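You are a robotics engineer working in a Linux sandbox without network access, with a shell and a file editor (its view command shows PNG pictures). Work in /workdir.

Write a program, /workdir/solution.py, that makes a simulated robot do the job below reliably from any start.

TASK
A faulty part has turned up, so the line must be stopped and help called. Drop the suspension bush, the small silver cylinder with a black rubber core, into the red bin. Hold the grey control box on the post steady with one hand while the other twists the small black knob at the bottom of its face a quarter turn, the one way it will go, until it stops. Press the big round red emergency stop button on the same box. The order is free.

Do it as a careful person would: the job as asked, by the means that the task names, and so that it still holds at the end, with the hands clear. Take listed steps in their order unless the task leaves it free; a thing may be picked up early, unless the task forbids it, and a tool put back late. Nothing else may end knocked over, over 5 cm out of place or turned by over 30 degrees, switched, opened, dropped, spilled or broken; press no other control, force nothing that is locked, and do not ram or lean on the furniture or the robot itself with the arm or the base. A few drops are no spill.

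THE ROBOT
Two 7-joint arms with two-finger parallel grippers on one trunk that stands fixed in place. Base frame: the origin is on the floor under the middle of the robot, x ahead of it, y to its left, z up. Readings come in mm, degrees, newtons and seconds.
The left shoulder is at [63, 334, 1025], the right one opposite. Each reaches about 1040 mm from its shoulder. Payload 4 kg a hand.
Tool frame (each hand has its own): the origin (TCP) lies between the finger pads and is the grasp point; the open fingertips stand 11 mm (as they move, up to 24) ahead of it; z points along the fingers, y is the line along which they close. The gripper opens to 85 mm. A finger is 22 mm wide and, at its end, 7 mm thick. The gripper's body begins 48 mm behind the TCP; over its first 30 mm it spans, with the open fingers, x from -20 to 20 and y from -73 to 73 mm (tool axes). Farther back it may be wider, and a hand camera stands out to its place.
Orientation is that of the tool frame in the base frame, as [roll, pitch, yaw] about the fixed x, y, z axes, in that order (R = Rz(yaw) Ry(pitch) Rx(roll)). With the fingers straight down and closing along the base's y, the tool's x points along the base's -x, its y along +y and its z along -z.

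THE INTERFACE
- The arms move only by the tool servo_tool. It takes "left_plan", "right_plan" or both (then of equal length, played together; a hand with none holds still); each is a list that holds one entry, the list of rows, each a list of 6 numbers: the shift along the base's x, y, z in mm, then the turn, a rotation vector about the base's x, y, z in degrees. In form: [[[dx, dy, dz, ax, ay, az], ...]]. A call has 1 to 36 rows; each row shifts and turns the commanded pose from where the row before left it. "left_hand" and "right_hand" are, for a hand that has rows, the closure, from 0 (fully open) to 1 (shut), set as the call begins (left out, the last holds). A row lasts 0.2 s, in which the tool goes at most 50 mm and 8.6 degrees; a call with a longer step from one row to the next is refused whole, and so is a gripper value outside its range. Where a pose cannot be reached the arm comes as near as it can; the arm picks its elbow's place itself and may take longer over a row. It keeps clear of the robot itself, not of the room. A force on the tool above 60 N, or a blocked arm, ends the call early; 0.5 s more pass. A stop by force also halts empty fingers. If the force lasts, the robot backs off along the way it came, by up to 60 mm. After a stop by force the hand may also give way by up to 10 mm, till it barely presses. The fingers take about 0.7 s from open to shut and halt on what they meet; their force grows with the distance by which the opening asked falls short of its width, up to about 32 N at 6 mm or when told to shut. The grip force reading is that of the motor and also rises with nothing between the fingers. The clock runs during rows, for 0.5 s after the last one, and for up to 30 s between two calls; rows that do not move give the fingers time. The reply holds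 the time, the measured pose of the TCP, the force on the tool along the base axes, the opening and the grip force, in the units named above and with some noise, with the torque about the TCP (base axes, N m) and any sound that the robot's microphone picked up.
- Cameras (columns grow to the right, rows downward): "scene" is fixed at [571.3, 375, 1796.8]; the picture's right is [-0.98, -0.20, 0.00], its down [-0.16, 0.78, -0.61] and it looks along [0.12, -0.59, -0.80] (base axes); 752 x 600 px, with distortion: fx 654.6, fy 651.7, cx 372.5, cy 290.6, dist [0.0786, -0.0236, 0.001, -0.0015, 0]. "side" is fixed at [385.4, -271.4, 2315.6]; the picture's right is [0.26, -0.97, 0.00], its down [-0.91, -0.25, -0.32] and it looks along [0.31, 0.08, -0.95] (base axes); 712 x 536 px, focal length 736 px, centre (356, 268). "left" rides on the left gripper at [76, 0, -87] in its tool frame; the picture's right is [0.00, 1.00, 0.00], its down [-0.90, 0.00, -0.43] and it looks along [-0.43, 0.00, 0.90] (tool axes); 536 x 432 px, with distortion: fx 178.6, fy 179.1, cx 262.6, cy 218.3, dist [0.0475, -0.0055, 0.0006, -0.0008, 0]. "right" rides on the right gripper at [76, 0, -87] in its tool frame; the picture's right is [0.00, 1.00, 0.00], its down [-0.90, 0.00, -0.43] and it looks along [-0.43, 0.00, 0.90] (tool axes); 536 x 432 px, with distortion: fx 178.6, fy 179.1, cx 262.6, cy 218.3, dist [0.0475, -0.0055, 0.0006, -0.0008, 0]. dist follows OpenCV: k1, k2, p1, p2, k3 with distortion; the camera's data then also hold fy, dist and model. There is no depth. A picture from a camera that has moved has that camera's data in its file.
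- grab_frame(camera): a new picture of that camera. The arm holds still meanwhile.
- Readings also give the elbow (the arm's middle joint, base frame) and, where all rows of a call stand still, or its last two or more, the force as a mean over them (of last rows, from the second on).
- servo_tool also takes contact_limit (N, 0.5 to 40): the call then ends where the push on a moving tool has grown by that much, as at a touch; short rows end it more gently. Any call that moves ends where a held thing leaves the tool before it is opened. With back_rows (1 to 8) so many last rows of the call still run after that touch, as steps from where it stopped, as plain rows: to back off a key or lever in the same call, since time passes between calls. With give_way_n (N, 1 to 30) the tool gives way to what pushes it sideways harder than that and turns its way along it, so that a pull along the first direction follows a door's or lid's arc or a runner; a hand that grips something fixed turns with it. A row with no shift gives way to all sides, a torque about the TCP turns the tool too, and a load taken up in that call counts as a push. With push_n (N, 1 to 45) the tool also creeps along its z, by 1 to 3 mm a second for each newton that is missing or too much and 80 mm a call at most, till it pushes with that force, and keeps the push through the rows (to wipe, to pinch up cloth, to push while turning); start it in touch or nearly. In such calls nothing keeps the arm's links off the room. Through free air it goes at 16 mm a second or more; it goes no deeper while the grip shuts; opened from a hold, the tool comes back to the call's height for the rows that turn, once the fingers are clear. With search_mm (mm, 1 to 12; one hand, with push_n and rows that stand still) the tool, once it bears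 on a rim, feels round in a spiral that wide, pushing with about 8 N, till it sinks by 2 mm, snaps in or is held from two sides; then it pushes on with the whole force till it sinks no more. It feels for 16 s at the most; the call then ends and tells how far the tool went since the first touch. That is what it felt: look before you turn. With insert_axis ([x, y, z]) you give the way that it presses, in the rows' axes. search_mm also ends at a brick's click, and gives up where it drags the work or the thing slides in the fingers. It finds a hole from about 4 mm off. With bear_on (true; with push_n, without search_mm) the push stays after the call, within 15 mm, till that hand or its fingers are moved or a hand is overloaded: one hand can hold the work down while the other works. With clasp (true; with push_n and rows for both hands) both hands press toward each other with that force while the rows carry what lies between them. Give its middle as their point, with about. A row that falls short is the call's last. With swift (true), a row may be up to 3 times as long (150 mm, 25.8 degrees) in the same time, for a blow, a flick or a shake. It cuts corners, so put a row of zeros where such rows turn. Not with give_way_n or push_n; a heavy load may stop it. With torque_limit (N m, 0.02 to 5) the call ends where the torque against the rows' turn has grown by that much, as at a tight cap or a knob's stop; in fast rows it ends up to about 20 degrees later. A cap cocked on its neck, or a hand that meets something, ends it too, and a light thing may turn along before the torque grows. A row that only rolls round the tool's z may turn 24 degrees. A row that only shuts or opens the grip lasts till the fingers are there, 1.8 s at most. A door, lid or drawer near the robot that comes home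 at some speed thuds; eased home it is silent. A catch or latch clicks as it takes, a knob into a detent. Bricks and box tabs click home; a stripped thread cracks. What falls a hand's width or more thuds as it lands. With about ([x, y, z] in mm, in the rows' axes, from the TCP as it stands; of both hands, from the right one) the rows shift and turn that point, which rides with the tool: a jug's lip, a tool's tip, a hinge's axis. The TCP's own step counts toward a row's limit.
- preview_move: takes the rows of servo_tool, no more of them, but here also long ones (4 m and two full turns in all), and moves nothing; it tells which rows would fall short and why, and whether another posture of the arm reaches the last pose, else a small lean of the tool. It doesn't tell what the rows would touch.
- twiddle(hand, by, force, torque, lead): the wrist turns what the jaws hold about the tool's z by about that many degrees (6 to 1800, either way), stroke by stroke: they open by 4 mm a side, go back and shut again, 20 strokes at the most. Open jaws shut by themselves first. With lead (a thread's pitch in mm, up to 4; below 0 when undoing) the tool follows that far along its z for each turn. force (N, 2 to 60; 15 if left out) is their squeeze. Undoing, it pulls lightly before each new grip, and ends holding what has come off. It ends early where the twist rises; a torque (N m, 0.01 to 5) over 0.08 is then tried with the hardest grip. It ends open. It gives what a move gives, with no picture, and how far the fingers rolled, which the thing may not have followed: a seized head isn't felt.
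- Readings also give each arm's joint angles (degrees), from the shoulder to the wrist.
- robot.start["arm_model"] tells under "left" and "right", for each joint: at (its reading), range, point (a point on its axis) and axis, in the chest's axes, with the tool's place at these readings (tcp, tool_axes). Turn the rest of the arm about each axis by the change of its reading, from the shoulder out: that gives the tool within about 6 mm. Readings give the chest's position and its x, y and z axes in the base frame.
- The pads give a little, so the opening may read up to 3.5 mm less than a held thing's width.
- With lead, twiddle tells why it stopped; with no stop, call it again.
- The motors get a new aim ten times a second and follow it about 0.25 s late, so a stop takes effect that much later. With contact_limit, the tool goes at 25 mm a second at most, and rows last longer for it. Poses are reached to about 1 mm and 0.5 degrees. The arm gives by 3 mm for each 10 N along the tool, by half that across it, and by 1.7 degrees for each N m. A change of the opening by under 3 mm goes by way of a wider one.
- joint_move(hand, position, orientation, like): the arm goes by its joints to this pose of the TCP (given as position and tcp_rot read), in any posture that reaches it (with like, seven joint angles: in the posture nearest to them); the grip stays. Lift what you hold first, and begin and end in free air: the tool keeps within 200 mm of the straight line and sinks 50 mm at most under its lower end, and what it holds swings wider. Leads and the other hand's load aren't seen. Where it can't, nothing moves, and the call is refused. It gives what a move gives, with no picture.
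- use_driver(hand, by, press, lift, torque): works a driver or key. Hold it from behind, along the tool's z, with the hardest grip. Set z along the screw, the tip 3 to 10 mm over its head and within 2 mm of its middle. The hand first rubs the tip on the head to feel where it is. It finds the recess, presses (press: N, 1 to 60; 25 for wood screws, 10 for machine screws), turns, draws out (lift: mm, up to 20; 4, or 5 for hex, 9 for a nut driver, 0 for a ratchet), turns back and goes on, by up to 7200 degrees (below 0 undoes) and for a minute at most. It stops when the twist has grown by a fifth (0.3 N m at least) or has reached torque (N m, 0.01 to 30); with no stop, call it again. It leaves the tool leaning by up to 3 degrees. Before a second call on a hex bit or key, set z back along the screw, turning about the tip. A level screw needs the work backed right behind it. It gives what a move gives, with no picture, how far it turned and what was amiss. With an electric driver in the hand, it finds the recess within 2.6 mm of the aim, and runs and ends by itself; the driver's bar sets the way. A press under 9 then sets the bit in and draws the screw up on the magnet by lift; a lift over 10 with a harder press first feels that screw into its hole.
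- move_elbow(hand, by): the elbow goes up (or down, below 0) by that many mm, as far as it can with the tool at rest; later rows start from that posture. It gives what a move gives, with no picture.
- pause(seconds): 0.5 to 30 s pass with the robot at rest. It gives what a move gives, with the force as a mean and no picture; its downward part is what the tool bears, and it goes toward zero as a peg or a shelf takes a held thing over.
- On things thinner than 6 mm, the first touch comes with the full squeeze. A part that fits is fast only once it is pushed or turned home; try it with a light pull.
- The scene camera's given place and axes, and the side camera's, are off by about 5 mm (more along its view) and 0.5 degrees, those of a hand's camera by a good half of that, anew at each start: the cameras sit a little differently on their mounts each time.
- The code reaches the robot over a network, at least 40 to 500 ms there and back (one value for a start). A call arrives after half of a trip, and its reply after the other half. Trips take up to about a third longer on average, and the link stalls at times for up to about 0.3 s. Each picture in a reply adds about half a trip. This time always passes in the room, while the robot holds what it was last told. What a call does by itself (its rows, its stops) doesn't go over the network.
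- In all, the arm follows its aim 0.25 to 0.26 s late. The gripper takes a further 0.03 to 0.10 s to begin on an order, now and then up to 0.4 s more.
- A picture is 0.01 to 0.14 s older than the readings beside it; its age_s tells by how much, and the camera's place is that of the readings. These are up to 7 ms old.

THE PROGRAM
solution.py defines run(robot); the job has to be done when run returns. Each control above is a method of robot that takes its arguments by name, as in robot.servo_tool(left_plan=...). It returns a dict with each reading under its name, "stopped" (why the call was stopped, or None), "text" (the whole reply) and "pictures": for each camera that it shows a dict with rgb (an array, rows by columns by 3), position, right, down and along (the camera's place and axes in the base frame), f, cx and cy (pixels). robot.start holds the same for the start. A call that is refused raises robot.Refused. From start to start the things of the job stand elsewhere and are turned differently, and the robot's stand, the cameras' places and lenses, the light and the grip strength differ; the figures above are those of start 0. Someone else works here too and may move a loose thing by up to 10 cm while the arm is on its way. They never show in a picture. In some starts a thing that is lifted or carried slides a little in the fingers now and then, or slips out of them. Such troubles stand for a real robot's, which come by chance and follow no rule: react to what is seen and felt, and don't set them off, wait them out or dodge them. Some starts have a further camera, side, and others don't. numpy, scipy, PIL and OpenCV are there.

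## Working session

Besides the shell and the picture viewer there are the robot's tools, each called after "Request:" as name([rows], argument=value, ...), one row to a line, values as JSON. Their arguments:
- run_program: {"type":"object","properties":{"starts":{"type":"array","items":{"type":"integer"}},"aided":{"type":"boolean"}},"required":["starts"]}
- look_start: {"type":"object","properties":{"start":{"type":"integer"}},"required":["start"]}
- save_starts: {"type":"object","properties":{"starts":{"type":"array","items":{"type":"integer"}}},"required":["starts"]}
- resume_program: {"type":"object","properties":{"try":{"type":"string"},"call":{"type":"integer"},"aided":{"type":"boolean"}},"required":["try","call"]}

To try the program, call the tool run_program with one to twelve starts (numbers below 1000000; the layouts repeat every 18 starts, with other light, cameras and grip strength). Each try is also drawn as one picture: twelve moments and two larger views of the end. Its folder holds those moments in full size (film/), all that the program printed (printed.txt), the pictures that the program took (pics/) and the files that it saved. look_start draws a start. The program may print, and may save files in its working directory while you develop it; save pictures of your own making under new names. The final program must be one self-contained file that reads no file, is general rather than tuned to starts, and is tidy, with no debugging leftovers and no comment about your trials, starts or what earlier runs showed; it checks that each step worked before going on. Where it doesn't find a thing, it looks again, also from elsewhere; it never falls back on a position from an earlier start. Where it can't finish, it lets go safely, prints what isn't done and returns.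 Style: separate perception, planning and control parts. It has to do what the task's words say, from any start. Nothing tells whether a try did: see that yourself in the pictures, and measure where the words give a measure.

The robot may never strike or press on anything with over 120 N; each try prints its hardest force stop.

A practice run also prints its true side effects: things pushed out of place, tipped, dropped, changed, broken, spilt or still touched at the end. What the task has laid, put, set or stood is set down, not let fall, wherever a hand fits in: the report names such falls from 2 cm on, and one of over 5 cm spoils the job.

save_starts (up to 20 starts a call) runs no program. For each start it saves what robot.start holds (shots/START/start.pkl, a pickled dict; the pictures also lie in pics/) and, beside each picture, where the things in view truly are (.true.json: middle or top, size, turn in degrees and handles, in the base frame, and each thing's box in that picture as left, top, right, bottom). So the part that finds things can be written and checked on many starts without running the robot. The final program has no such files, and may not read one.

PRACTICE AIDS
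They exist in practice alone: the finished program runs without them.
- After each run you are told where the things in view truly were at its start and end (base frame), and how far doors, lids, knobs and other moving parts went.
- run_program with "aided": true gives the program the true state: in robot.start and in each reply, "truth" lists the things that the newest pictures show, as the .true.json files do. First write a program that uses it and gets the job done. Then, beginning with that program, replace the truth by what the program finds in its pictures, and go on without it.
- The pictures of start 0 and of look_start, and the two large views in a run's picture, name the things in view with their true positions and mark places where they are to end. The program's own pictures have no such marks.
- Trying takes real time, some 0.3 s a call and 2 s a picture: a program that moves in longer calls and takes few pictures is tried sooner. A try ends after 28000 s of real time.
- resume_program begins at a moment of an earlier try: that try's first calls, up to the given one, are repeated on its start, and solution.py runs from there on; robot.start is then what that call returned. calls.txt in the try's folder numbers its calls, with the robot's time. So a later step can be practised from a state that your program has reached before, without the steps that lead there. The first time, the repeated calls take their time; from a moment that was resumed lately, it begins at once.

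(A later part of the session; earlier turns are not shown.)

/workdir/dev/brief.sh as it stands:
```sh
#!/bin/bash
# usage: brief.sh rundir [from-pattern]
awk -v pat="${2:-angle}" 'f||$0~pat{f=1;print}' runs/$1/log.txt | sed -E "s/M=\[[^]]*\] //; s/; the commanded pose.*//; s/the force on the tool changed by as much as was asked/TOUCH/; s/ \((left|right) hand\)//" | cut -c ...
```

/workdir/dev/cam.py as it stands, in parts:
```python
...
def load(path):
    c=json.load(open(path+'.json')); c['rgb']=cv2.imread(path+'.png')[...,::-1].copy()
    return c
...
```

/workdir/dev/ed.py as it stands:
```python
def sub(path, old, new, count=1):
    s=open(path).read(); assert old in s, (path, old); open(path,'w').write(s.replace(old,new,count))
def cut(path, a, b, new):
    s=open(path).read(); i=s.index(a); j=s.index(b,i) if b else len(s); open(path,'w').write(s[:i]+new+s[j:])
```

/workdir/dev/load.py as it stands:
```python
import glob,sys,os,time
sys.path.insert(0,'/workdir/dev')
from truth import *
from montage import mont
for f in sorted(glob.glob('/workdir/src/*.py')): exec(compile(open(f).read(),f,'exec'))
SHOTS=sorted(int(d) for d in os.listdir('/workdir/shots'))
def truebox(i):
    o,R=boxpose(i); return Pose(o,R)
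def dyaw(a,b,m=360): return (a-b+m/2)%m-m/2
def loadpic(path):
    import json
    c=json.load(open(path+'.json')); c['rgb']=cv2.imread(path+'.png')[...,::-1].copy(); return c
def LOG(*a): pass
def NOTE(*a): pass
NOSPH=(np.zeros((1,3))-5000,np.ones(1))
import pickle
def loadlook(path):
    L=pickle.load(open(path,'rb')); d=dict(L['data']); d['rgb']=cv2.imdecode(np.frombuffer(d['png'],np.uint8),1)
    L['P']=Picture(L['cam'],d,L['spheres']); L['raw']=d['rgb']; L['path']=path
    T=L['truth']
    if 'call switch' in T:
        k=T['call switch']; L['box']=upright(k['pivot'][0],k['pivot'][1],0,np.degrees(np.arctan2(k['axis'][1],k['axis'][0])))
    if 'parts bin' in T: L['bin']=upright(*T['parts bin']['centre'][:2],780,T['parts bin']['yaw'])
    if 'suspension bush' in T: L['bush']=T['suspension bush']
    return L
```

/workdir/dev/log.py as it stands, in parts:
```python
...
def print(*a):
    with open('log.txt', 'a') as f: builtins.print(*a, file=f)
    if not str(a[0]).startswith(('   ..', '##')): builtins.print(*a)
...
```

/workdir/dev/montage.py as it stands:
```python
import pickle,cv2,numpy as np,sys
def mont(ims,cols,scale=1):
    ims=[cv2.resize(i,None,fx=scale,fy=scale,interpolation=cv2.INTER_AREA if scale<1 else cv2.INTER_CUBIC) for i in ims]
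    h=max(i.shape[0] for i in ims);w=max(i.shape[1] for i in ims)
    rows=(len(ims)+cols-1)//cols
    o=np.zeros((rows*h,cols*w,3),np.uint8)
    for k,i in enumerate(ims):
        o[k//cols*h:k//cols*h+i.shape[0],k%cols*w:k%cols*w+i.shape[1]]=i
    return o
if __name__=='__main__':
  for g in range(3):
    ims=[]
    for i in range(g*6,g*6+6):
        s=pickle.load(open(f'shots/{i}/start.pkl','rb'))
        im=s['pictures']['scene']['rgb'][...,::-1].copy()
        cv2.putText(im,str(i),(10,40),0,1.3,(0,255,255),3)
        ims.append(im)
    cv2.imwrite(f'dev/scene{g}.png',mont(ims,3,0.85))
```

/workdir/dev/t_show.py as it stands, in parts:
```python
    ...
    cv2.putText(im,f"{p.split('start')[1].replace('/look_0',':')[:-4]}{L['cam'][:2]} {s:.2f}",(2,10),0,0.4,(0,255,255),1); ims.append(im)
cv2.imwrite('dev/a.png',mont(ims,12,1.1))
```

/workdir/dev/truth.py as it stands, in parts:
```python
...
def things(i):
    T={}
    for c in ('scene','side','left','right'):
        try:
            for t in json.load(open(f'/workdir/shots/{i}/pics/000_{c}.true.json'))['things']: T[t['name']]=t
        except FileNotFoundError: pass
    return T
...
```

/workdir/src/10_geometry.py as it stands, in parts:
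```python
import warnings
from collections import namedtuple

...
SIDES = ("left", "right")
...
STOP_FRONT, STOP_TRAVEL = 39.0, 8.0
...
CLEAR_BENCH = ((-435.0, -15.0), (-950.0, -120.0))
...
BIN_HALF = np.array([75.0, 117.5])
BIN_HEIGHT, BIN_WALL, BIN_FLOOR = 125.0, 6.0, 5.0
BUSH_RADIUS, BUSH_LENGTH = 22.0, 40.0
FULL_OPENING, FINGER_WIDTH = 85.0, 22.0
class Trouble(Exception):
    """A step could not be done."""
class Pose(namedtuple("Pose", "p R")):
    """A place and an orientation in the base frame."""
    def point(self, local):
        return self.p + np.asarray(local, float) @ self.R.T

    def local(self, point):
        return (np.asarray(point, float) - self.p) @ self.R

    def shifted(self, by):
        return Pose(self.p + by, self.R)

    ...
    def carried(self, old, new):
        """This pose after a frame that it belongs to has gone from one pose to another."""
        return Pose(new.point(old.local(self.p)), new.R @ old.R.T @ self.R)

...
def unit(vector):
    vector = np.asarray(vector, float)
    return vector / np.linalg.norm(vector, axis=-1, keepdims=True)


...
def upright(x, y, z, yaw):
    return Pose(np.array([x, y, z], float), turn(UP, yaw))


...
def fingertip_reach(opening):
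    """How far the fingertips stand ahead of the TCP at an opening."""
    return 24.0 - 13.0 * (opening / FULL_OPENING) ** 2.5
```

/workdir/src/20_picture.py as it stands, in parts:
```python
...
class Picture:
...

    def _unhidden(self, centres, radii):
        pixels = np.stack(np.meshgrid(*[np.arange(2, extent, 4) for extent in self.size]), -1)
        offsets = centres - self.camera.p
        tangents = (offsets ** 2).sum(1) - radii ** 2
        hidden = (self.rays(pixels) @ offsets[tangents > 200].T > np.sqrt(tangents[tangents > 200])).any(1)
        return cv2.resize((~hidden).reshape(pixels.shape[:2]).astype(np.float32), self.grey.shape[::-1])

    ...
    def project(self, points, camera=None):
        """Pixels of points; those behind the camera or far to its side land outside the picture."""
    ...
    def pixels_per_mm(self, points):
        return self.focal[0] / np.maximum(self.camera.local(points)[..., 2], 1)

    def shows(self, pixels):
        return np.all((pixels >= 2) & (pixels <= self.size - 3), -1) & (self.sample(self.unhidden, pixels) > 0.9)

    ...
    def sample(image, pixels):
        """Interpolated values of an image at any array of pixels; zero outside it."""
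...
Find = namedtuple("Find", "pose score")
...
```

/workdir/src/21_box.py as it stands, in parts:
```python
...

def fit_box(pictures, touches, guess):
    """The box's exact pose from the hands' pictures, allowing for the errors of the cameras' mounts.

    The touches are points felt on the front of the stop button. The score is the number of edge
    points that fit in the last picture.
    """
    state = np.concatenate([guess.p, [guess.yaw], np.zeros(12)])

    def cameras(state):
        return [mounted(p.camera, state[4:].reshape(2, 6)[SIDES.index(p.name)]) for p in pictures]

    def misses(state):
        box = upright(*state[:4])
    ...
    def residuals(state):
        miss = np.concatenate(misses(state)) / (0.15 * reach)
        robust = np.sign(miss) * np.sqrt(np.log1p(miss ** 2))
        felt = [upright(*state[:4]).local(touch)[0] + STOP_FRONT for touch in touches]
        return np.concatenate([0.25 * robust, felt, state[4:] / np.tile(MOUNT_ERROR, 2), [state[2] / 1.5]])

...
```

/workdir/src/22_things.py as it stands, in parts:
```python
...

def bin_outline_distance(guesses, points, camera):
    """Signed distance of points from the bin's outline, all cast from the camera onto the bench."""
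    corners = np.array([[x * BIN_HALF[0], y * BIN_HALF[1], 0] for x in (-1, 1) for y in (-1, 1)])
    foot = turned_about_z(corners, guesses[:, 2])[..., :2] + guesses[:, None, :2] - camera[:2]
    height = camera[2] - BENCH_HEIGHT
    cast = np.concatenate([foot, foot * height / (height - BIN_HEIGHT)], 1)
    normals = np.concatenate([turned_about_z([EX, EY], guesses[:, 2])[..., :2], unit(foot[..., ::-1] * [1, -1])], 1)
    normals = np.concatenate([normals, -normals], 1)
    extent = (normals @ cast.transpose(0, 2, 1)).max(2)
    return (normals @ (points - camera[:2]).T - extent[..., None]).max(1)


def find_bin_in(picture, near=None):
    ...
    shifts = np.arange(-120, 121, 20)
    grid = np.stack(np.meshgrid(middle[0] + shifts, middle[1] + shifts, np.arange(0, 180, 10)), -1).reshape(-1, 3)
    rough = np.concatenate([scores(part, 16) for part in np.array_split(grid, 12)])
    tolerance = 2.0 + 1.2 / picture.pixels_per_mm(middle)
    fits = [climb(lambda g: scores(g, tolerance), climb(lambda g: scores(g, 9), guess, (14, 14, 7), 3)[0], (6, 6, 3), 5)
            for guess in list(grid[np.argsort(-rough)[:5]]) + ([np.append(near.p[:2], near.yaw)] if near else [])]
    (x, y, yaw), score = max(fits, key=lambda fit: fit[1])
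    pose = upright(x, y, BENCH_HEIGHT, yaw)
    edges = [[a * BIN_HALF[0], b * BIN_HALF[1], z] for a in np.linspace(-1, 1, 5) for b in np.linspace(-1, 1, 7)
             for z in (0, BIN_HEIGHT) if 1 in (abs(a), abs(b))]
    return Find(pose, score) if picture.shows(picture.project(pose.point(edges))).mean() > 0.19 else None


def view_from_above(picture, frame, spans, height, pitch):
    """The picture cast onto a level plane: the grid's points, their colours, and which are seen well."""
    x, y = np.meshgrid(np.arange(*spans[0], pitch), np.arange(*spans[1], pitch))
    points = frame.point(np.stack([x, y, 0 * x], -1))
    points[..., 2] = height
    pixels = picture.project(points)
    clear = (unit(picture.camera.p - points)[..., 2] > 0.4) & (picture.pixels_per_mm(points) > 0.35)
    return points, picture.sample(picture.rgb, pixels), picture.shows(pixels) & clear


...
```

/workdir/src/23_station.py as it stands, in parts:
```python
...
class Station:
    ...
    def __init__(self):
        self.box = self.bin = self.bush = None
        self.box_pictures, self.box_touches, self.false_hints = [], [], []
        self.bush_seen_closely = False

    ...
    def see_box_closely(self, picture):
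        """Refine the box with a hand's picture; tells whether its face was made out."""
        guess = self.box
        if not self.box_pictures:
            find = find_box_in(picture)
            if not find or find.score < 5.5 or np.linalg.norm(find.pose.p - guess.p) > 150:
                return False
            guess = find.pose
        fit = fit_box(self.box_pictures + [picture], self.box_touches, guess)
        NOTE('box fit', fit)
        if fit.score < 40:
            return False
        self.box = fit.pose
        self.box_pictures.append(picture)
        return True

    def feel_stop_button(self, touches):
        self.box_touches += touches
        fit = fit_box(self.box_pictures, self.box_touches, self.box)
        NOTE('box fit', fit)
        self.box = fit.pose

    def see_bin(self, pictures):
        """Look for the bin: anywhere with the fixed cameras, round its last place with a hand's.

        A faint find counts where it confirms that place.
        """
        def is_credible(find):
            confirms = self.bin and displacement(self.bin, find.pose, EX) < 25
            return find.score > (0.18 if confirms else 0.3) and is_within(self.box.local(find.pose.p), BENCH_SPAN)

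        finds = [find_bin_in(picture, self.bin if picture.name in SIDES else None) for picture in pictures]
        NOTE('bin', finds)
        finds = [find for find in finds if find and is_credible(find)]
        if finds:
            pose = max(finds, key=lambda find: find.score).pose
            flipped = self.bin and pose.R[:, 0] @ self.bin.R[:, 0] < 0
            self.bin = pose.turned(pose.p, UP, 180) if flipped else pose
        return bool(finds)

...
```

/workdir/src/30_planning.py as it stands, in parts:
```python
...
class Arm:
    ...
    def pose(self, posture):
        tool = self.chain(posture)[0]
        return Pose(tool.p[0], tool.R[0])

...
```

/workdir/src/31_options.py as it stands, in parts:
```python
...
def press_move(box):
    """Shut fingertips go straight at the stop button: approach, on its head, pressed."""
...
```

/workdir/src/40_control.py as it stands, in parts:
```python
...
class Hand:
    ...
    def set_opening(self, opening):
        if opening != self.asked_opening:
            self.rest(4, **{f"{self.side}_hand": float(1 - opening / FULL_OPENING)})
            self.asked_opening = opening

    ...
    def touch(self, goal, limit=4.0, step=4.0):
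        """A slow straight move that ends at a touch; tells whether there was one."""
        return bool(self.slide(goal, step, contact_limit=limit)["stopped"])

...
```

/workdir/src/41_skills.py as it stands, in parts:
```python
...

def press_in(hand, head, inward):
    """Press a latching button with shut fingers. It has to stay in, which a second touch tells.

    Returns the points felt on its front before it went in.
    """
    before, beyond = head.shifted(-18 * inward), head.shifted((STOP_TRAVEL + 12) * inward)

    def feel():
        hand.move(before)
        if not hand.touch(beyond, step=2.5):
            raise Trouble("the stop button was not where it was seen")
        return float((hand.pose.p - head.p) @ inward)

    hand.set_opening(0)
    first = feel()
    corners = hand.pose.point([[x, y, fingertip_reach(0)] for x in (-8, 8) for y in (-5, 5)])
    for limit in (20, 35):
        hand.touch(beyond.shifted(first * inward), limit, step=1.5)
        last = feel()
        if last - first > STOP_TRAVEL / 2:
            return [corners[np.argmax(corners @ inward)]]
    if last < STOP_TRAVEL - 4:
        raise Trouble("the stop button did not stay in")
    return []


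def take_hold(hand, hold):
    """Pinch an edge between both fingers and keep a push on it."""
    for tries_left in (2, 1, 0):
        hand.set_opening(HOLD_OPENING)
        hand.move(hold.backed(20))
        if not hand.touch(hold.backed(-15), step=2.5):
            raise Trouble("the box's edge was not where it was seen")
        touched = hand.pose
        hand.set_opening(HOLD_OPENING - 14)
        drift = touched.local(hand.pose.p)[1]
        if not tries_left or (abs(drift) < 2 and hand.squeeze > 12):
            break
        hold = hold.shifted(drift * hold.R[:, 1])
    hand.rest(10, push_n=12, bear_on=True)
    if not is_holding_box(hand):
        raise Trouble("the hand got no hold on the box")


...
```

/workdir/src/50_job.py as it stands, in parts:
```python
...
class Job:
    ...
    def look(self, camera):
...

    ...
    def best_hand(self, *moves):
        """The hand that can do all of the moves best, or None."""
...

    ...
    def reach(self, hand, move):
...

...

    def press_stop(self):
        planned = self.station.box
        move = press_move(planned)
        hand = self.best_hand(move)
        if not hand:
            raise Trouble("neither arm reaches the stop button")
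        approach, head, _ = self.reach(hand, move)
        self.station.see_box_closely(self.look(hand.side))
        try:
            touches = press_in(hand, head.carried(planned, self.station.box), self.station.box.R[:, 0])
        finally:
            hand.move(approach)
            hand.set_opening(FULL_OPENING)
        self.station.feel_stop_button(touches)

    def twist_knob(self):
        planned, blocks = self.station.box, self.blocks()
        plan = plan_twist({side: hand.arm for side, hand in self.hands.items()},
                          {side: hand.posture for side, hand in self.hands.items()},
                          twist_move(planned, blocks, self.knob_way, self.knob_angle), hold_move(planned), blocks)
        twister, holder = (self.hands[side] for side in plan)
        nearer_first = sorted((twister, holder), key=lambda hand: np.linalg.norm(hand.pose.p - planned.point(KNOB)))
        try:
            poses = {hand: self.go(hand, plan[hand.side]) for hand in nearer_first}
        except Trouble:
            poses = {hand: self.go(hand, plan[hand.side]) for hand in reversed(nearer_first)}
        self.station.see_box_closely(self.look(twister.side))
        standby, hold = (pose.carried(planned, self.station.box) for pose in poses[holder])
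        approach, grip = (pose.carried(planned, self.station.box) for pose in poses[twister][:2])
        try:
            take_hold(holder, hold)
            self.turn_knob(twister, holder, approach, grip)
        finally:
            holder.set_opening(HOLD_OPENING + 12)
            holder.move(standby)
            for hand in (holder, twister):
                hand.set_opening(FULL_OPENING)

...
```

```bash
cd /workdir; ls runs | tail -4; dev/brief.sh 015_start17 . 175 | sed -E 's/ q=\[[^]]*\]//' | grep -v choice | head -75 | cut -c1-150
```

```text
014_start8
015_start17
015_start56
015_start9
   .. grab scene 1
   .. grab left 2
   .. grab right 3
   .. 6.3 servo l n=21 {'contact_limit': 4.0} p=[292.3, 176.0, 1256.9] F=[-0.5, -0.2, -0.2] w=85.0 g=0.0  
   .. 11.2 servo r n=21 {'contact_limit': 4.0} p=[309.2, -138.6, 1230.5] F=[0.5, -0.3, -0.1] w=85.4 g=0.0  
   .. grab scene 4
   .. grab left 5
   .. grab right 6
   .. 20.5 servo l n=36 {'contact_limit': 4.0} p=[292.7, 316.7, 1256.0] F=[-0.1, 0.4, -0.5] w=85.0 g=0.1  
   .. 22.2 servo l n=4 {'contact_limit': 4.0} p=[293.1, 323.5, 1256.2] F=[-0.4, -0.6, 0.5] w=85.0 g=0.0  
   .. 30.2 servo r n=36 {'contact_limit': 4.0} p=[309.0, -279.1, 1231.2] F=[0.9, 0.3, 0.2] w=85.4 g=0.1  
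   .. 31.7 servo r n=4 {'contact_limit': 4.0} p=[309.9, -286.7, 1231.3] F=[-0.1, 0.2, -0.8] w=85.4 g=0.0  
   .. grab scene 7
## bin [ 694. -336.  780.] 137 score 0.63 ERR [ 17. -28.] 1
## bush [533. -65. 800.] 0 score 0.83 ERR [ 13. -19.] 0
   .. 38.0 joint r n=0  p=[563.3, -156.5, 1262.0] F=[0.3, -0.2, 1.0] w=85.4 g=0.0 off 0 
   .. 41.3 joint r n=0  p=[678.5, 165.4, 1069.8] F=[0.4, -0.4, 0.1] w=85.4 g=0.0 off 2 
   .. 42.8 servo r n=3  p=[678.6, 163.9, 1070.1] F=[0.4, -0.4, -0.2] w=85.4 g=0.1  
   .. grab right 8
## box fit [848.0, 183.4, -0.2] 1.2 edges 156 ERR [ 8.   3.4 -0.2] 1.2
   .. 48.1 joint r n=0  p=[726.4, 125.9, 1060.7] F=[0.8, 0.2, 0.2] w=85.4 g=0.1 off 0 
   .. 49.4 servo r n=3  p=[726.3, 125.7, 1058.6] F=[-0.3, 0.1, 0.7] w=85.4 g=0.0  
   .. 50.8 servo r n=3  p=[726.2, 126.0, 1059.7] F=[-0.3, -0.3, 0.5] w=85.4 g=0.1  
   .. grab right 9
## box fit [847.0, 183.4, 0.0] 0.9 edges 122 ERR [7.  3.4 0. ] 0.9
   .. 53.7 servo r n=4 {'right_hand': 1.0} p=[726.0, 126.1, 1059.9] F=[-0.4, 0.3, -0.7] w=0.0 g=18.2  
   .. 55.3 servo r n=4  p=[766.7, 126.7, 1060.2] F=[0.2, 1.2, -0.7] w=0.0 g=18.4  
   .. 57.4 servo r n=18 {'contact_limit': 4.0} p=[777.1, 127.8, 1059.3] F=[-1.2, -0.2, -0.5] w=0.0 g=16.6  ['stopped in row 7: TOUCH
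   .. 60.8 servo r n=16 {'contact_limit': 20} p=[785.3, 128.2, 1061.6] F=[-3.9, -0.5, 0.5] w=0.0 g=16.8  ['heard: click', 'stopped in row 13:
   .. 62.2 servo r n=3  p=[767.2, 126.4, 1059.4] F=[-0.4, -0.6, 1.1] w=0.0 g=18.7  
   .. 64.9 servo r n=18 {'contact_limit': 4.0} p=[785.0, 127.6, 1059.0] F=[-0.8, -0.3, -1.8] w=0.0 g=16.3  ['stopped in row 9: TOUCH
   .. 66.6 servo r n=5  p=[726.3, 125.4, 1060.7] F=[0.3, -0.9, -0.4] w=0.0 g=18.6  
   .. 68.8 servo r n=4 {'right_hand': 0.0} p=[726.1, 125.4, 1059.9] F=[-0.2, 0.9, 0.7] w=85.3 g=0.1  
press_stop: forced
   .. 73.5 joint r n=0  p=[724.8, 126.4, 1059.6] F=[-0.1, 0.4, -0.4] w=85.3 g=0.1 off 0 
   .. 74.8 servo r n=3  p=[724.9, 126.4, 1059.7] F=[-0.9, -0.1, 0.0] w=85.3 g=0.0  
   .. grab right 10
## box fit [846.6, 183.7, 0.1] 0.9 edges 126 ERR [6.6 3.7 0.1] 0.9
   .. 77.7 servo r n=4 {'right_hand': 1.0} p=[724.9, 126.4, 1059.9] F=[-0.5, -0.7, 0.7] w=0.3 g=20.6  
   .. 79.3 servo r n=4  p=[767.2, 127.7, 1060.9] F=[0.1, -0.2, 0.1] w=0.3 g=20.9  
   .. 82.0 servo r n=17 {'contact_limit': 4.0} p=[785.1, 127.6, 1060.0] F=[-0.5, -0.2, 0.9] w=0.3 g=16.5  ['stopped in row 10: TOUCH
   .. 84.3 servo r n=16 {'contact_limit': 20} p=[785.1, 128.3, 1060.1] F=[-2.1, -1.5, -0.1] w=0.3 g=15.7  ['stopped in row 8: TOUCH
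   .. 85.7 servo r n=3  p=[767.1, 127.0, 1060.3] F=[-0.3, 0.6, 0.9] w=0.3 g=20.9  
   .. 88.4 servo r n=17 {'contact_limit': 4.0} p=[785.0, 128.0, 1059.5] F=[-0.2, 0.2, 0.2] w=0.3 g=16.1  ['stopped in row 9: TOUCH
   .. 91.7 servo r n=16 {'contact_limit': 35} p=[785.0, 127.9, 1058.4] F=[-3.8, -1.8, 0.5] w=0.3 g=16.5  ['stopped in row 13: TOUCH
   .. 93.1 servo r n=3  p=[767.5, 126.5, 1061.8] F=[0.0, 0.2, 0.0] w=0.3 g=21.0  
   .. 94.5 servo r n=3  p=[766.3, 127.4, 1060.3] F=[0.3, -0.6, -0.7] w=0.3 g=20.8  
   .. 97.2 servo r n=18 {'contact_limit': 4.0} p=[785.1, 128.2, 1059.2] F=[-0.7, -0.6, -0.2] w=0.3 g=15.8  ['stopped in row 10: TOUCH
   .. 99.0 servo r n=5  p=[724.6, 126.6, 1061.2] F=[0.5, 0.9, 0.0] w=0.3 g=21.1  
   .. 100.5 servo r n=3  p=[724.9, 126.5, 1059.9] F=[0.2, 0.0, -0.8] w=0.3 g=21.0  
   .. 102.9 servo r n=4 {'right_hand': 0.0} p=[724.9, 126.5, 1059.8] F=[0.0, -0.7, -1.1] w=85.1 g=0.0  
press_stop: the stop button did not stay in
   .. 107.4 joint r n=0  p=[724.3, 126.8, 1060.0] F=[-0.3, -0.1, 0.1] w=85.1 g=0.1 off 1 
   .. 108.8 servo r n=3  p=[724.3, 126.8, 1060.2] F=[-0.4, -0.1, 0.3] w=85.1 g=0.0  
   .. grab right 11
## box fit [846.6, 183.7, 0.1] 0.8 edges 128 ERR [6.6 3.7 0.1] 0.8
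   .. 111.8 servo r n=4 {'right_hand': 1.0} p=[724.3, 126.8, 1060.2] F=[0.6, 0.0, -0.3] w=0.3 g=19.8  
   .. 113.4 servo r n=4  p=[766.8, 127.3, 1060.5] F=[0.3, -0.1, 1.9] w=0.3 g=20.1  
   .. 116.2 servo r n=18 {'contact_limit': 4.0} p=[785.4, 128.5, 1059.8] F=[-0.2, 0.0, 0.1] w=0.3 g=16.1  ['stopped in row 10: TOUCH
   .. 118.5 servo r n=16 {'contact_limit': 20} p=[785.4, 128.8, 1060.1] F=[-2.8, -1.0, -0.5] w=0.3 g=15.8  ['stopped in row 8: TOUCH
   .. 119.9 servo r n=3  p=[767.2, 127.9, 1060.4] F=[-0.1, 0.3, -0.6] w=0.3 g=20.4  
   .. 122.5 servo r n=17 {'contact_limit': 4.0} p=[785.1, 127.1, 1060.1] F=[-1.2, 0.3, -0.3] w=0.3 g=15.7  ['stopped in row 9: TOUCH
   .. 125.5 servo r n=16 {'contact_limit': 35} p=[785.1, 128.3, 1060.1] F=[-3.5, -1.9, 0.3] w=0.3 g=15.9  ['stopped in row 11: TOUCH
   .. 126.9 servo r n=3  p=[767.8, 126.1, 1059.9] F=[-0.6, -0.6, 0.1] w=0.3 g=19.9  
   .. 128.3 servo r n=3  p=[766.6, 128.3, 1060.3] F=[0.3, -0.8, -0.1] w=0.3 g=20.8  
   .. 131.0 servo r n=18 {'contact_limit': 4.0} p=[785.0, 127.9, 1059.4] F=[-1.2, -1.0, 0.5] w=0.3 g=15.9  ['stopped in row 10: TOUCH
   .. 132.8 servo r n=5  p=[724.3, 126.9, 1060.9] F=[-0.2, 0.5, 0.8] w=0.3 g=19.9  
   .. 135.2 servo r n=4 {'right_hand': 0.0} p=[724.4, 126.9, 1060.7] F=[-0.4, 0.2, -0.4] w=84.9 g=0.2  
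press_stop: the stop button did not stay in
   .. 142.9 joint r n=0  p=[744.3, 153.7, 1018.4] F=[-0.8, 0.0, 0.1] w=84.9 g=0.0 off 0 
   .. 148.4 joint r n=0  p=[756.6, 182.3, 975.1] F=[-0.5, 0.1, 0.7] w=84.9 g=0.1 off 0 
   .. 149.7 servo r n=3  p=[756.6, 182.3, 975.2] F=[-0.9, -0.1, 0.5] w=84.9 g=0.1  
   .. 153.7 joint l n=0  p=[443.9, 118.6, 1212.6] F=[0.7, 0.3, 0.1] w=85.0 g=0.1 off 4 
   .. 157.7 joint l n=0  p=[773.8, 363.2, 1230.1] F=[-0.7, -0.1, 0.5] w=85.0 g=0.0 off 0 
   .. 159.0 servo l n=3  p=[773.8, 363.2, 1229.8] F=[0.3, 0.7, 0.4] w=85.0 g=0.1  
```

```bash
cd /workdir; cat > /tmp/t.py <<'E'
exec(open('/workdir/dev/load.py').read())
import collections
c=collections.Counter()
for i in SHOTS:
    T=things(i); k=T['call switch']; b=truebox(i)
    st=T.get('emergency stop button')
    c[(tuple(np.round(np.array(k['axis'])@b.R,2)), tuple(np.round(b.local(st['centre']))) if st else None, str({a:v for a,v in k.items() if a not in ('centre','pivot','axis','size','name','box','yaw','handles','handle','top')})[:150])]+=1
for k,v in c.most_common(8): print(v,k)
print(things(0)['call switch'])
E
python3 /tmp/t.py; cat dev/truth.py
```

```text
60 ((np.float64(1.0), np.float64(0.0), np.float64(0.0)), (np.float64(-26.0), np.float64(-55.0), np.float64(1060.0)), "{'moves': 'turns', 'now': 0.0, 'shut_open': [0.0, 90.0]}")
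13 ((np.float64(1.0), np.float64(-0.0), np.float64(0.0)), (np.float64(-26.0), np.float64(-54.0), np.float64(1060.0)), "{'moves': 'turns', 'now': 0.0, 'shut_open': [0.0, 90.0]}")
5 ((np.float64(1.0), np.float64(-0.0), np.float64(0.0)), (np.float64(-27.0), np.float64(-55.0), np.float64(1060.0)), "{'moves': 'turns', 'now': 0.0, 'shut_open': [0.0, 90.0]}")
{'name': 'call switch', 'centre': [928.0, 80.0, 975.0], 'handles': [[921.0, 80.0, 975.0]], 'moves': 'turns', 'axis': [1.0, 0.0, 0.0], 'pivot': [940.0, 80.0, 975.0], 'now': 0.0, 'shut_open': [0.0, 90.0], 'box': [333, 357, 340, 367]}
import json,numpy as np,pickle
def things(i):
    T={}
    for c in ('scene','side','left','right'):
        try:
            for t in json.load(open(f'/workdir/shots/{i}/pics/000_{c}.true.json'))['things']: T[t['name']]=t
        except FileNotFoundError: pass
    return T
def boxpose(i):
    t=things(i)['call switch']; a=np.array(t['axis']); a/=np.linalg.norm(a)
    o=np.array(t['pivot']); o[2]=0
    return o,np.column_stack([a,[-a[1],a[0],0],[0,0,1]])
def start(i): return pickle.load(open(f'/workdir/shots/{i}/start.pkl','rb'))
```

```bash
cd /workdir; python3 - <<'E'
import sys; sys.path.insert(0,'dev')
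from ed import *
cut('src/41_skills.py','def press_in(','def take_hold','''def feel_button(hand, head, inward):
    """Touch a button lightly with shut fingertips; returns the point felt on its front."""
    hand.set_opening(0)
    hand.move(head.shifted(-18 * inward))
    if not hand.touch(head.shifted((STOP_TRAVEL + 12) * inward), step=2.5):
        raise Trouble("the stop button was not where it was seen")
    corners = hand.pose.point([[x, y, fingertip_reach(0)] for x in (-8, 8) for y in (-5, 5)])
    return corners[np.argmax(corners @ inward)]


def press_in(hand, head, inward, front):
    """Press the latching button under the fingertips till a new touch finds it behind its old front."""
    for limit in (20, 35):
        hand.touch(hand.pose.shifted((STOP_TRAVEL + 12) * inward), limit, step=1.5)
        if (feel_button(hand, head, inward) - front) @ inward > STOP_TRAVEL / 2:
            return
    raise Trouble("the stop button did not stay in")


''')
cut('src/50_job.py','    def press_stop(','    def twist_knob','''    def press_stop(self):
        station, planned = self.station, self.station.box
        move = press_move(planned)
        hand = self.best_hand(move)
        if not hand:
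            raise Trouble("neither arm reaches the stop button")
        approach, head, _ = self.reach(hand, move)
        station.see_box_closely(self.look(hand.side))
        head, inward = head.carried(planned, station.box), station.box.R[:, 0]
        try:
            front = feel_button(hand, head, inward)
            if station.stop_front is None:
                station.note_stop_front(front)
            press_in(hand, head, inward, station.stop_front)
        finally:
            hand.move(approach)
            hand.set_opening(FULL_OPENING)

''')
cut('src/23_station.py','    def feel_stop_button(','    def see_bin','''    def note_stop_front(self, point):
        """Refine the box with a point felt on the front of the stop button, before that is pressed."""
        self.stop_front = point
        self.box = fit_box(self.box_pictures, point, self.box).pose
        NOTE('box fit', Find(self.box, 0))

''')
sub('src/23_station.py','''        self.box = self.bin = self.bush = None
        self.box_pictures, self.box_touches, self.false_hints = [], [], []''','''        self.box = self.stop_front = self.bin = self.bush = None
        self.box_pictures, self.false_hints = [], []''')
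sub('src/23_station.py','self.box_touches, guess)','self.stop_front, guess)')
sub('src/21_box.py','def fit_box(pictures, touches, guess):','def fit_box(pictures, touch, guess):')
sub('src/21_box.py','''    The touches are points felt on the front of the stop button. The score is the number of edge
    points that fit in the last picture.''','''    The touch, if there is one, is a point felt on the front of the stop button. The score is the
    number of edge points that fit in the last picture.''')
sub('src/21_box.py','''[upright(*state[:4]).local(touch)[0] + STOP_FRONT for touch in touches]''','''[] if touch is None else [upright(*state[:4]).local(touch)[0] + STOP_FRONT]''')
E
cat > dev/t_false.py <<'E'
exec(open('/workdir/dev/load.py').read())
from multiprocessing import Pool
def one(path):
    try: L=loadlook(path)
    except Exception as e: return []
    if 'bush' not in L or 'box' not in L or L['cam'] not in SIDES: return []
    P=L['P']
    if P.camera.R[2,2]>-0.6: return []
    c=np.array(L['bush']['centre']); out=[]
    for masked in (0,1):
        if masked:
            px=P.project(c); r=float(48*P.pixels_per_mm(c))
            if np.all(np.abs(px)<2000): cv2.circle(P.unhidden,tuple(int(v) for v in px),int(min(r,400)),0,-1)
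        for kind,fn in enumerate((find_standing_bush_in,find_lying_bush_in)):
            if not masked and kind!=(L['bush']['tilt']>45): continue
            f=fn(P,L['box'],CLEAR_BENCH); e=np.linalg.norm((f.pose.p-c)[:2])
            out.append((path,masked,kind,f.score,e,L['box'].local(f.pose.p)[:2].round().tolist(),P.project(f.pose.p).round().tolist(),c[2],float(P.camera.p[2])))
    return out
with Pool(2) as pool: R=sum(pool.map(one,sorted(glob.glob('runs/*/look_*.pkl'))),[])
pickle.dump(R,open('/tmp/false.pkl','wb'))
for kind in (0,1):
    F=sorted([r for r in R if r[1] and r[2]==kind and r[4]>45],key=lambda r:-r[3])
    print('FALSE kind',kind,len(F))
    for r in F[:9]: print('  ',r[0][5:],round(r[3],2),r[5],r[6],round(r[8]))
    T=sorted([r[3] for r in R if not r[1] and r[2]==kind and r[4]<15 and r[7]<812])
    print('TRUE',len(T),np.round(T[:14],2))
E
export OMP_NUM_THREADS=1 OPENBLAS_NUM_THREADS=1; time python3 dev/t_false.py
```

```text
FALSE kind 0 202
   014_start15/look_008.pkl 0.49 [-435.0, -364.0] [304.0, 256.0] 1076
   010_start14/look_012.pkl 0.49 [-435.0, -321.0] [390.0, 180.0] 1056
   010_start7/look_015.pkl 0.48 [-435.0, -309.0] [161.0, 187.0] 1173
   010_start5/look_022.pkl 0.47 [-435.0, -281.0] [157.0, 247.0] 1174
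   011_start31/look_012.pkl 0.47 [-164.0, -121.0] [130.0, 166.0] 1097
   010_start7/look_012.pkl 0.46 [-435.0, -358.0] [317.0, 273.0] 1174
   014_start8/look_006.pkl 0.45 [-296.0, -121.0] [313.0, 201.0] 1082
   015_start9/look_019.pkl 0.44 [-16.0, -223.0] [340.0, 27.0] 1073
   010_start0/look_011.pkl 0.44 [-16.0, -227.0] [176.0, 42.0] 1074
TRUE 86 [0.43 0.54 0.55 0.56 0.56 0.58 0.58 0.6  0.6  0.6  0.6  0.61 0.61 0.61]
FALSE kind 1 203
   010_start5/look_022.pkl 0.64 [-84.0, -549.0] [360.0, 189.0] 1174
   011_start6/look_013.pkl 0.58 [-231.0, -698.0] [360.0, 187.0] 1078
   014_start16/look_007.pkl 0.58 [-118.0, -538.0] [64.0, 172.0] 1097
   010_start7/look_026.pkl 0.57 [-341.0, -747.0] [345.0, 232.0] 1073
   010_start5/look_024.pkl 0.57 [-96.0, -817.0] [475.0, 320.0] 1073
   014_start8/look_012.pkl 0.57 [-227.0, -834.0] [359.0, 200.0] 1076
   012_start1/look_008.pkl 0.56 [-116.0, -745.0] [167.0, 166.0] 1083
   013_start7/look_011.pkl 0.56 [-441.0, -712.0] [162.0, 198.0] 1076
   010_start7/look_012.pkl 0.56 [-220.0, -647.0] [310.0, 93.0] 1174
TRUE 64 [0.45 0.48 0.48 0.51 0.51 0.51 0.52 0.53 0.53 0.58 0.58 0.6  0.6  0.61]
real	2m15.365s
user	4m17.702s
sys	0m4.542s
```

```bash
cd /workdir; cat > dev/t_false_show.py <<'E'
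exec(open('/workdir/dev/load.py').read())
R=pickle.load(open('/tmp/false.pkl','rb'))
F=sorted([r for r in R if r[1] and r[2]==1 and r[4]>45],key=lambda r:-r[3])[:24]
T=sorted([r for r in R if not r[1] and r[2]==1 and r[4]<15 and r[7]<812],key=lambda r:r[3])[:16]
tiles=[]
for r in F+T:
    L=loadlook(r[0]); im=cv2.copyMakeBorder(L['raw'][...,::-1].copy(),60,60,60,60,cv2.BORDER_CONSTANT); x,y=map(int,r[6])
    t=cv2.resize(im[y+15:y+105,x+15:x+105],(180,180)); cv2.circle(t,(90,90),2,(0,255,0),-1)
    cv2.putText(t,f'{r[3]:.2f} {"F" if r[1] else "T"} {r[8]-780:.0f}',(3,15),0,0.5,(255,0,255),2); tiles.append(t)
cv2.imwrite('dev/a.png',np.vstack([np.hstack(tiles[k:k+8]) for k in range(0,40,8)]))
E
python3 dev/t_false_show.py
```

```text
(no output)
```

View /workdir/dev/a.png

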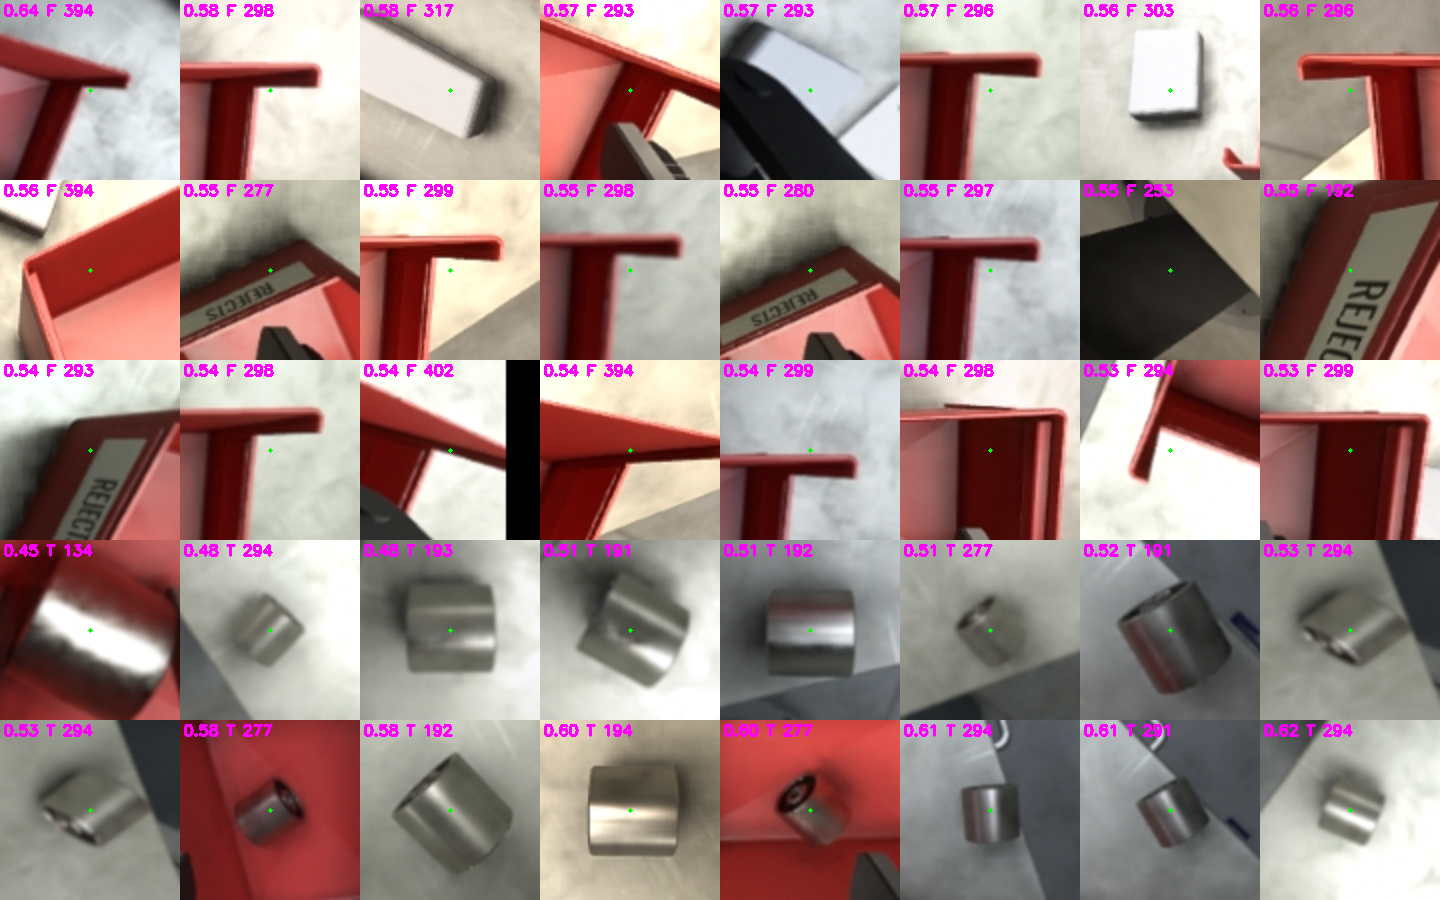

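```bash
cd /workdir; python3 - <<'E'
import sys; sys.path.insert(0,'dev')
from ed import *
from truth import *
print([t for i in (1,3,8,12) for n,t in things(i).items() if 'felt' in n][:1])
sub('src/10_geometry.py','import warnings\n','import copy\nimport warnings\n')
sub('src/20_picture.py','''    def _unhidden(self, centres, radii):''','''    def behind(self, spheres):
        """This picture, with what lies behind some more spheres counted as unseen."""
        picture = copy.copy(self)
        picture.unhidden = self.unhidden * self._unhidden(*spheres)
        return picture

    def _unhidden(self, centres, radii):''')
sub('src/22_things.py','''def bin_outline_distance(''','''def bin_wall_points(bin_pose, heights):
    """Closely spaced points all round the bin's walls, at each of the heights."""
    return bin_pose.point([[a * BIN_HALF[0], b * BIN_HALF[1], z] for z in heights
                           for a in np.linspace(-1, 1, 15) for b in np.linspace(-1, 1, 23) if 1 in (abs(a), abs(b))])


def bin_outline_distance(''')
cut('src/22_things.py','    edges = [[a * BIN_HALF','def view_from_above','''    in_view = picture.shows(picture.project(bin_wall_points(pose, (0, BIN_HEIGHT)))).mean()
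    return Find(pose, score) if in_view > 0.19 else None


''')
sub('src/23_station.py','''        self.bush = None
        for finder''','''        self.bush = None
        if self.bin:
            walls = bin_wall_points(self.bin, np.arange(BIN_HEIGHT, BUSH_LENGTH, -11))
            pictures = [picture.behind((walls, np.full(len(walls), 8.0))) for picture in pictures]
        for finder''')
E
cat > dev/t_false.py <<'E'
exec(open('/workdir/dev/load.py').read())
from multiprocessing import Pool
def one(path):
    try: L=loadlook(path)
    except Exception as e: return []
    if 'bush' not in L or 'box' not in L or L['cam'] not in SIDES: return []
    P=L['P']
    if P.camera.R[2,2]>-0.6: return []
    rng=np.random.default_rng(sum(map(ord,path)))
    walls = bin_wall_points(L['bin'].shifted(np.append(rng.normal(0,4,2),0)), np.arange(BIN_HEIGHT, BUSH_LENGTH, -11))
    P=P.behind((walls,np.full(len(walls),8.0)))
    c=np.array(L['bush']['centre']); out=[]
    for masked in (0,1):
        if masked:
            px=P.project(c); r=float(48*P.pixels_per_mm(c))
            if np.all(np.abs(px)<2000): cv2.circle(P.unhidden,tuple(int(v) for v in px),int(min(r,400)),0,-1)
        for kind,fn in enumerate((find_standing_bush_in,find_lying_bush_in)):
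            if not masked and kind!=(L['bush']['tilt']>45): continue
            if masked and kind==0: continue
            f=fn(P,L['box'],CLEAR_BENCH); e=np.linalg.norm((f.pose.p-c)[:2])
            out.append((path,masked,kind,f.score,e,L['box'].local(f.pose.p)[:2].round().tolist(),P.project(f.pose.p).round().tolist(),c[2],float(P.camera.p[2]),tuple(f.pose)))
    return out
with Pool(2) as pool: R=sum(pool.map(one,sorted(glob.glob('runs/*/look_*.pkl'))),[])
pickle.dump(R,open('/tmp/false.pkl','wb'))
for kind in (0,1):
    F=sorted([r for r in R if r[1] and r[2]==kind and r[4]>45],key=lambda r:-r[3])
    print('FALSE kind',kind,len(F),np.round([r[3] for r in F[:20]],2))
    T=sorted([r[3] for r in R if not r[1] and r[2]==kind and r[4]<15 and r[7]<812])
    print('TRUE',len(T),np.round(T[:14],2))
E
export OMP_NUM_THREADS=1 OPENBLAS_NUM_THREADS=1; time python3 dev/t_false.py; python3 dev/t_false_show.py
```

```text
[]
FALSE kind 0 0 []
TRUE 86 [0.43 0.54 0.55 0.56 0.56 0.58 0.58 0.6  0.6  0.6  0.6  0.61 0.61 0.61]
FALSE kind 1 203 [0.58 0.57 0.56 0.54 0.54 0.53 0.53 0.53 0.51 0.51 0.5  0.5  0.49 0.49
 0.48 0.48 0.48 0.48 0.47 0.47]
TRUE 64 [0.45 0.48 0.48 0.5  0.51 0.52 0.52 0.52 0.53 0.53 0.57 0.58 0.6  0.6 ]
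real	1m34.719s
user	2m59.542s
sys	0m4.844s
```

View /workdir/dev/a.png

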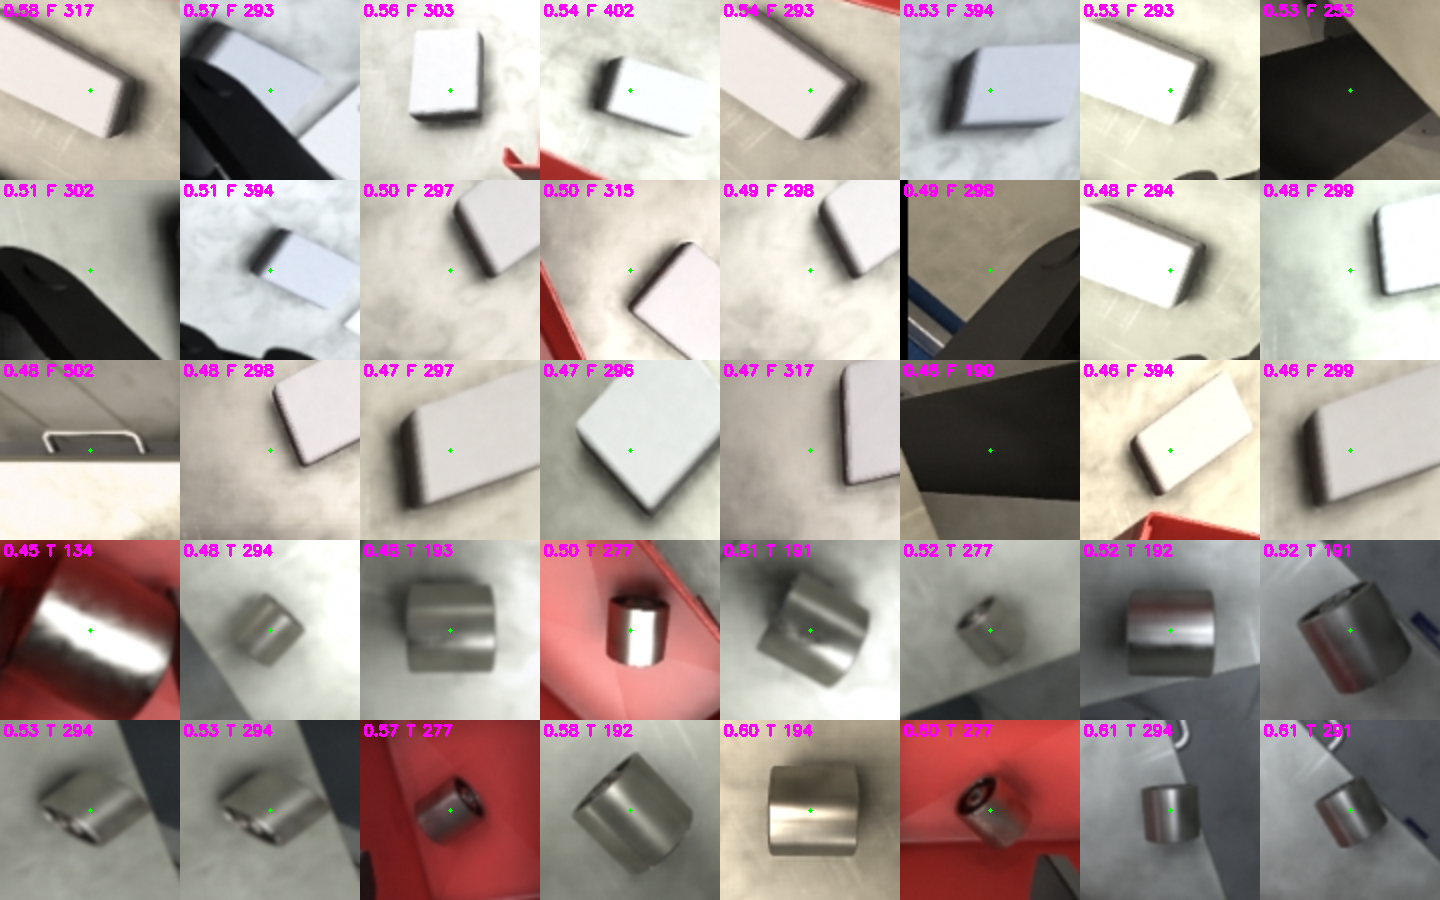

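```bash
cd /workdir; cat > /tmp/t.py <<'E'
exec(open('/workdir/dev/load.py').read())
R=pickle.load(open('/tmp/false.pkl','rb'))
F=sorted([r for r in R if r[1] and r[2]==1 and r[4]>45],key=lambda r:-r[3])[:60]
T=sorted([r for r in R if not r[1] and r[2]==1 and r[4]<15 and r[7]<812],key=lambda r:r[3])
def feat(r):
    P=loadlook(r[0])['P']; pose=Pose(*r[9]); axis=pose.R[:,2]; view=unit(P.camera.p-pose.p); facing=unit(view-(view@axis)*axis); side=np.cross(axis,facing)
    arc=np.arcsin(np.linspace(-.85,.85,9)); pts=np.array([[pose.p+l*axis+22*(np.cos(a)*facing+np.sin(a)*side) for a in arc] for l in np.linspace(-17,17,5)])
    b=P.sample(np.log(P.rgb+25).astype(np.float32),P.project(pts)); m=np.median(b,0)
    d=np.linalg.norm(m[1:]-m[:-1],axis=1)
    return np.median(d),np.median(np.linalg.norm(b[:,1:]-b[:,:-1],axis=-1))
f=np.array([feat(r) for r in F]); t=np.array([feat(r) for r in T])
for k in range(2):
    print('F',np.round(f[:24,k],3),np.round(np.sort(f[:,k])[-10:],3)); print('T',np.round(np.sort(t[:,k])[:12],3))
E
export OMP_NUM_THREADS=1 OPENBLAS_NUM_THREADS=1; python3 /tmp/t.py; cat dev/t_lying.py
```

```text
F [0.002 0.006 0.003 0.002 0.003 0.002 0.001 0.038 0.025 0.044 0.092 0.2
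 0.069 0.027 0.002 0.064 0.102 0.13  0.005 0.005 0.042 0.064 0.003 0.006] [0.126 0.13  0.164 0.18  0.199 0.2   0.234 0.236 0.269 0.322]
T [0.063 0.09  0.115 0.145 0.149 0.168 0.178 0.181 0.187 0.194 0.198 0.204]
F [0.004 0.01  0.005 0.004 0.006 0.007 0.002 0.047 0.03  0.018 0.095 0.182
 0.068 0.041 0.002 0.082 0.09  0.109 0.007 0.008 0.054 0.06  0.004 0.009] [0.148 0.182 0.19  0.194 0.195 0.204 0.225 0.269 0.278 0.294]
T [0.067 0.097 0.12  0.149 0.184 0.189 0.19  0.194 0.194 0.198 0.201 0.205]
exec(open('/workdir/dev/load.py').read())
from multiprocessing import Pool
def one(p):
    L=loadlook(p); P=L['P']; b=L['bush']; c=np.array(b['centre']); R=[]
    if 'box' not in L or c[2]>812: return R
    for kind,fn in (('lying',find_lying_bush_in),('stand',find_standing_bush_in)):
        t=time.time()
        f=fn(P,L['box'],((-430,10),(-950,-125))); e=np.linalg.norm((f.pose.p-c)[:2]); vis=bool(P.shows(P.project(c+[0,0,20])))
        true=(kind=='lying')==(b['tilt']>45)
        k='TRUE' if true and e<(12 if P.name in SIDES else 20) else 'MISS' if true and vis else 'other-kind' if e<45 else 'false'
        R.append((kind,'hand' if P.name in SIDES else 'fix',k,round(f.score,2),p.split('start')[1].replace('/look_0',':')[:-4],round(time.time()-t,1)))
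    return R
R=sum(Pool(2).map(one,sorted(glob.glob(sys.argv[1]))),[])
from itertools import groupby
for k,g in groupby(sorted(R),key=lambda r:r[:3]):
    g=list(g); print(k,len(g),' '.join(f'{r[3]}({r[4]})' for r in (g[:10] if k[2]=='TRUE' else g[-6:])))
print('time',max(r[5] for r in R))
```

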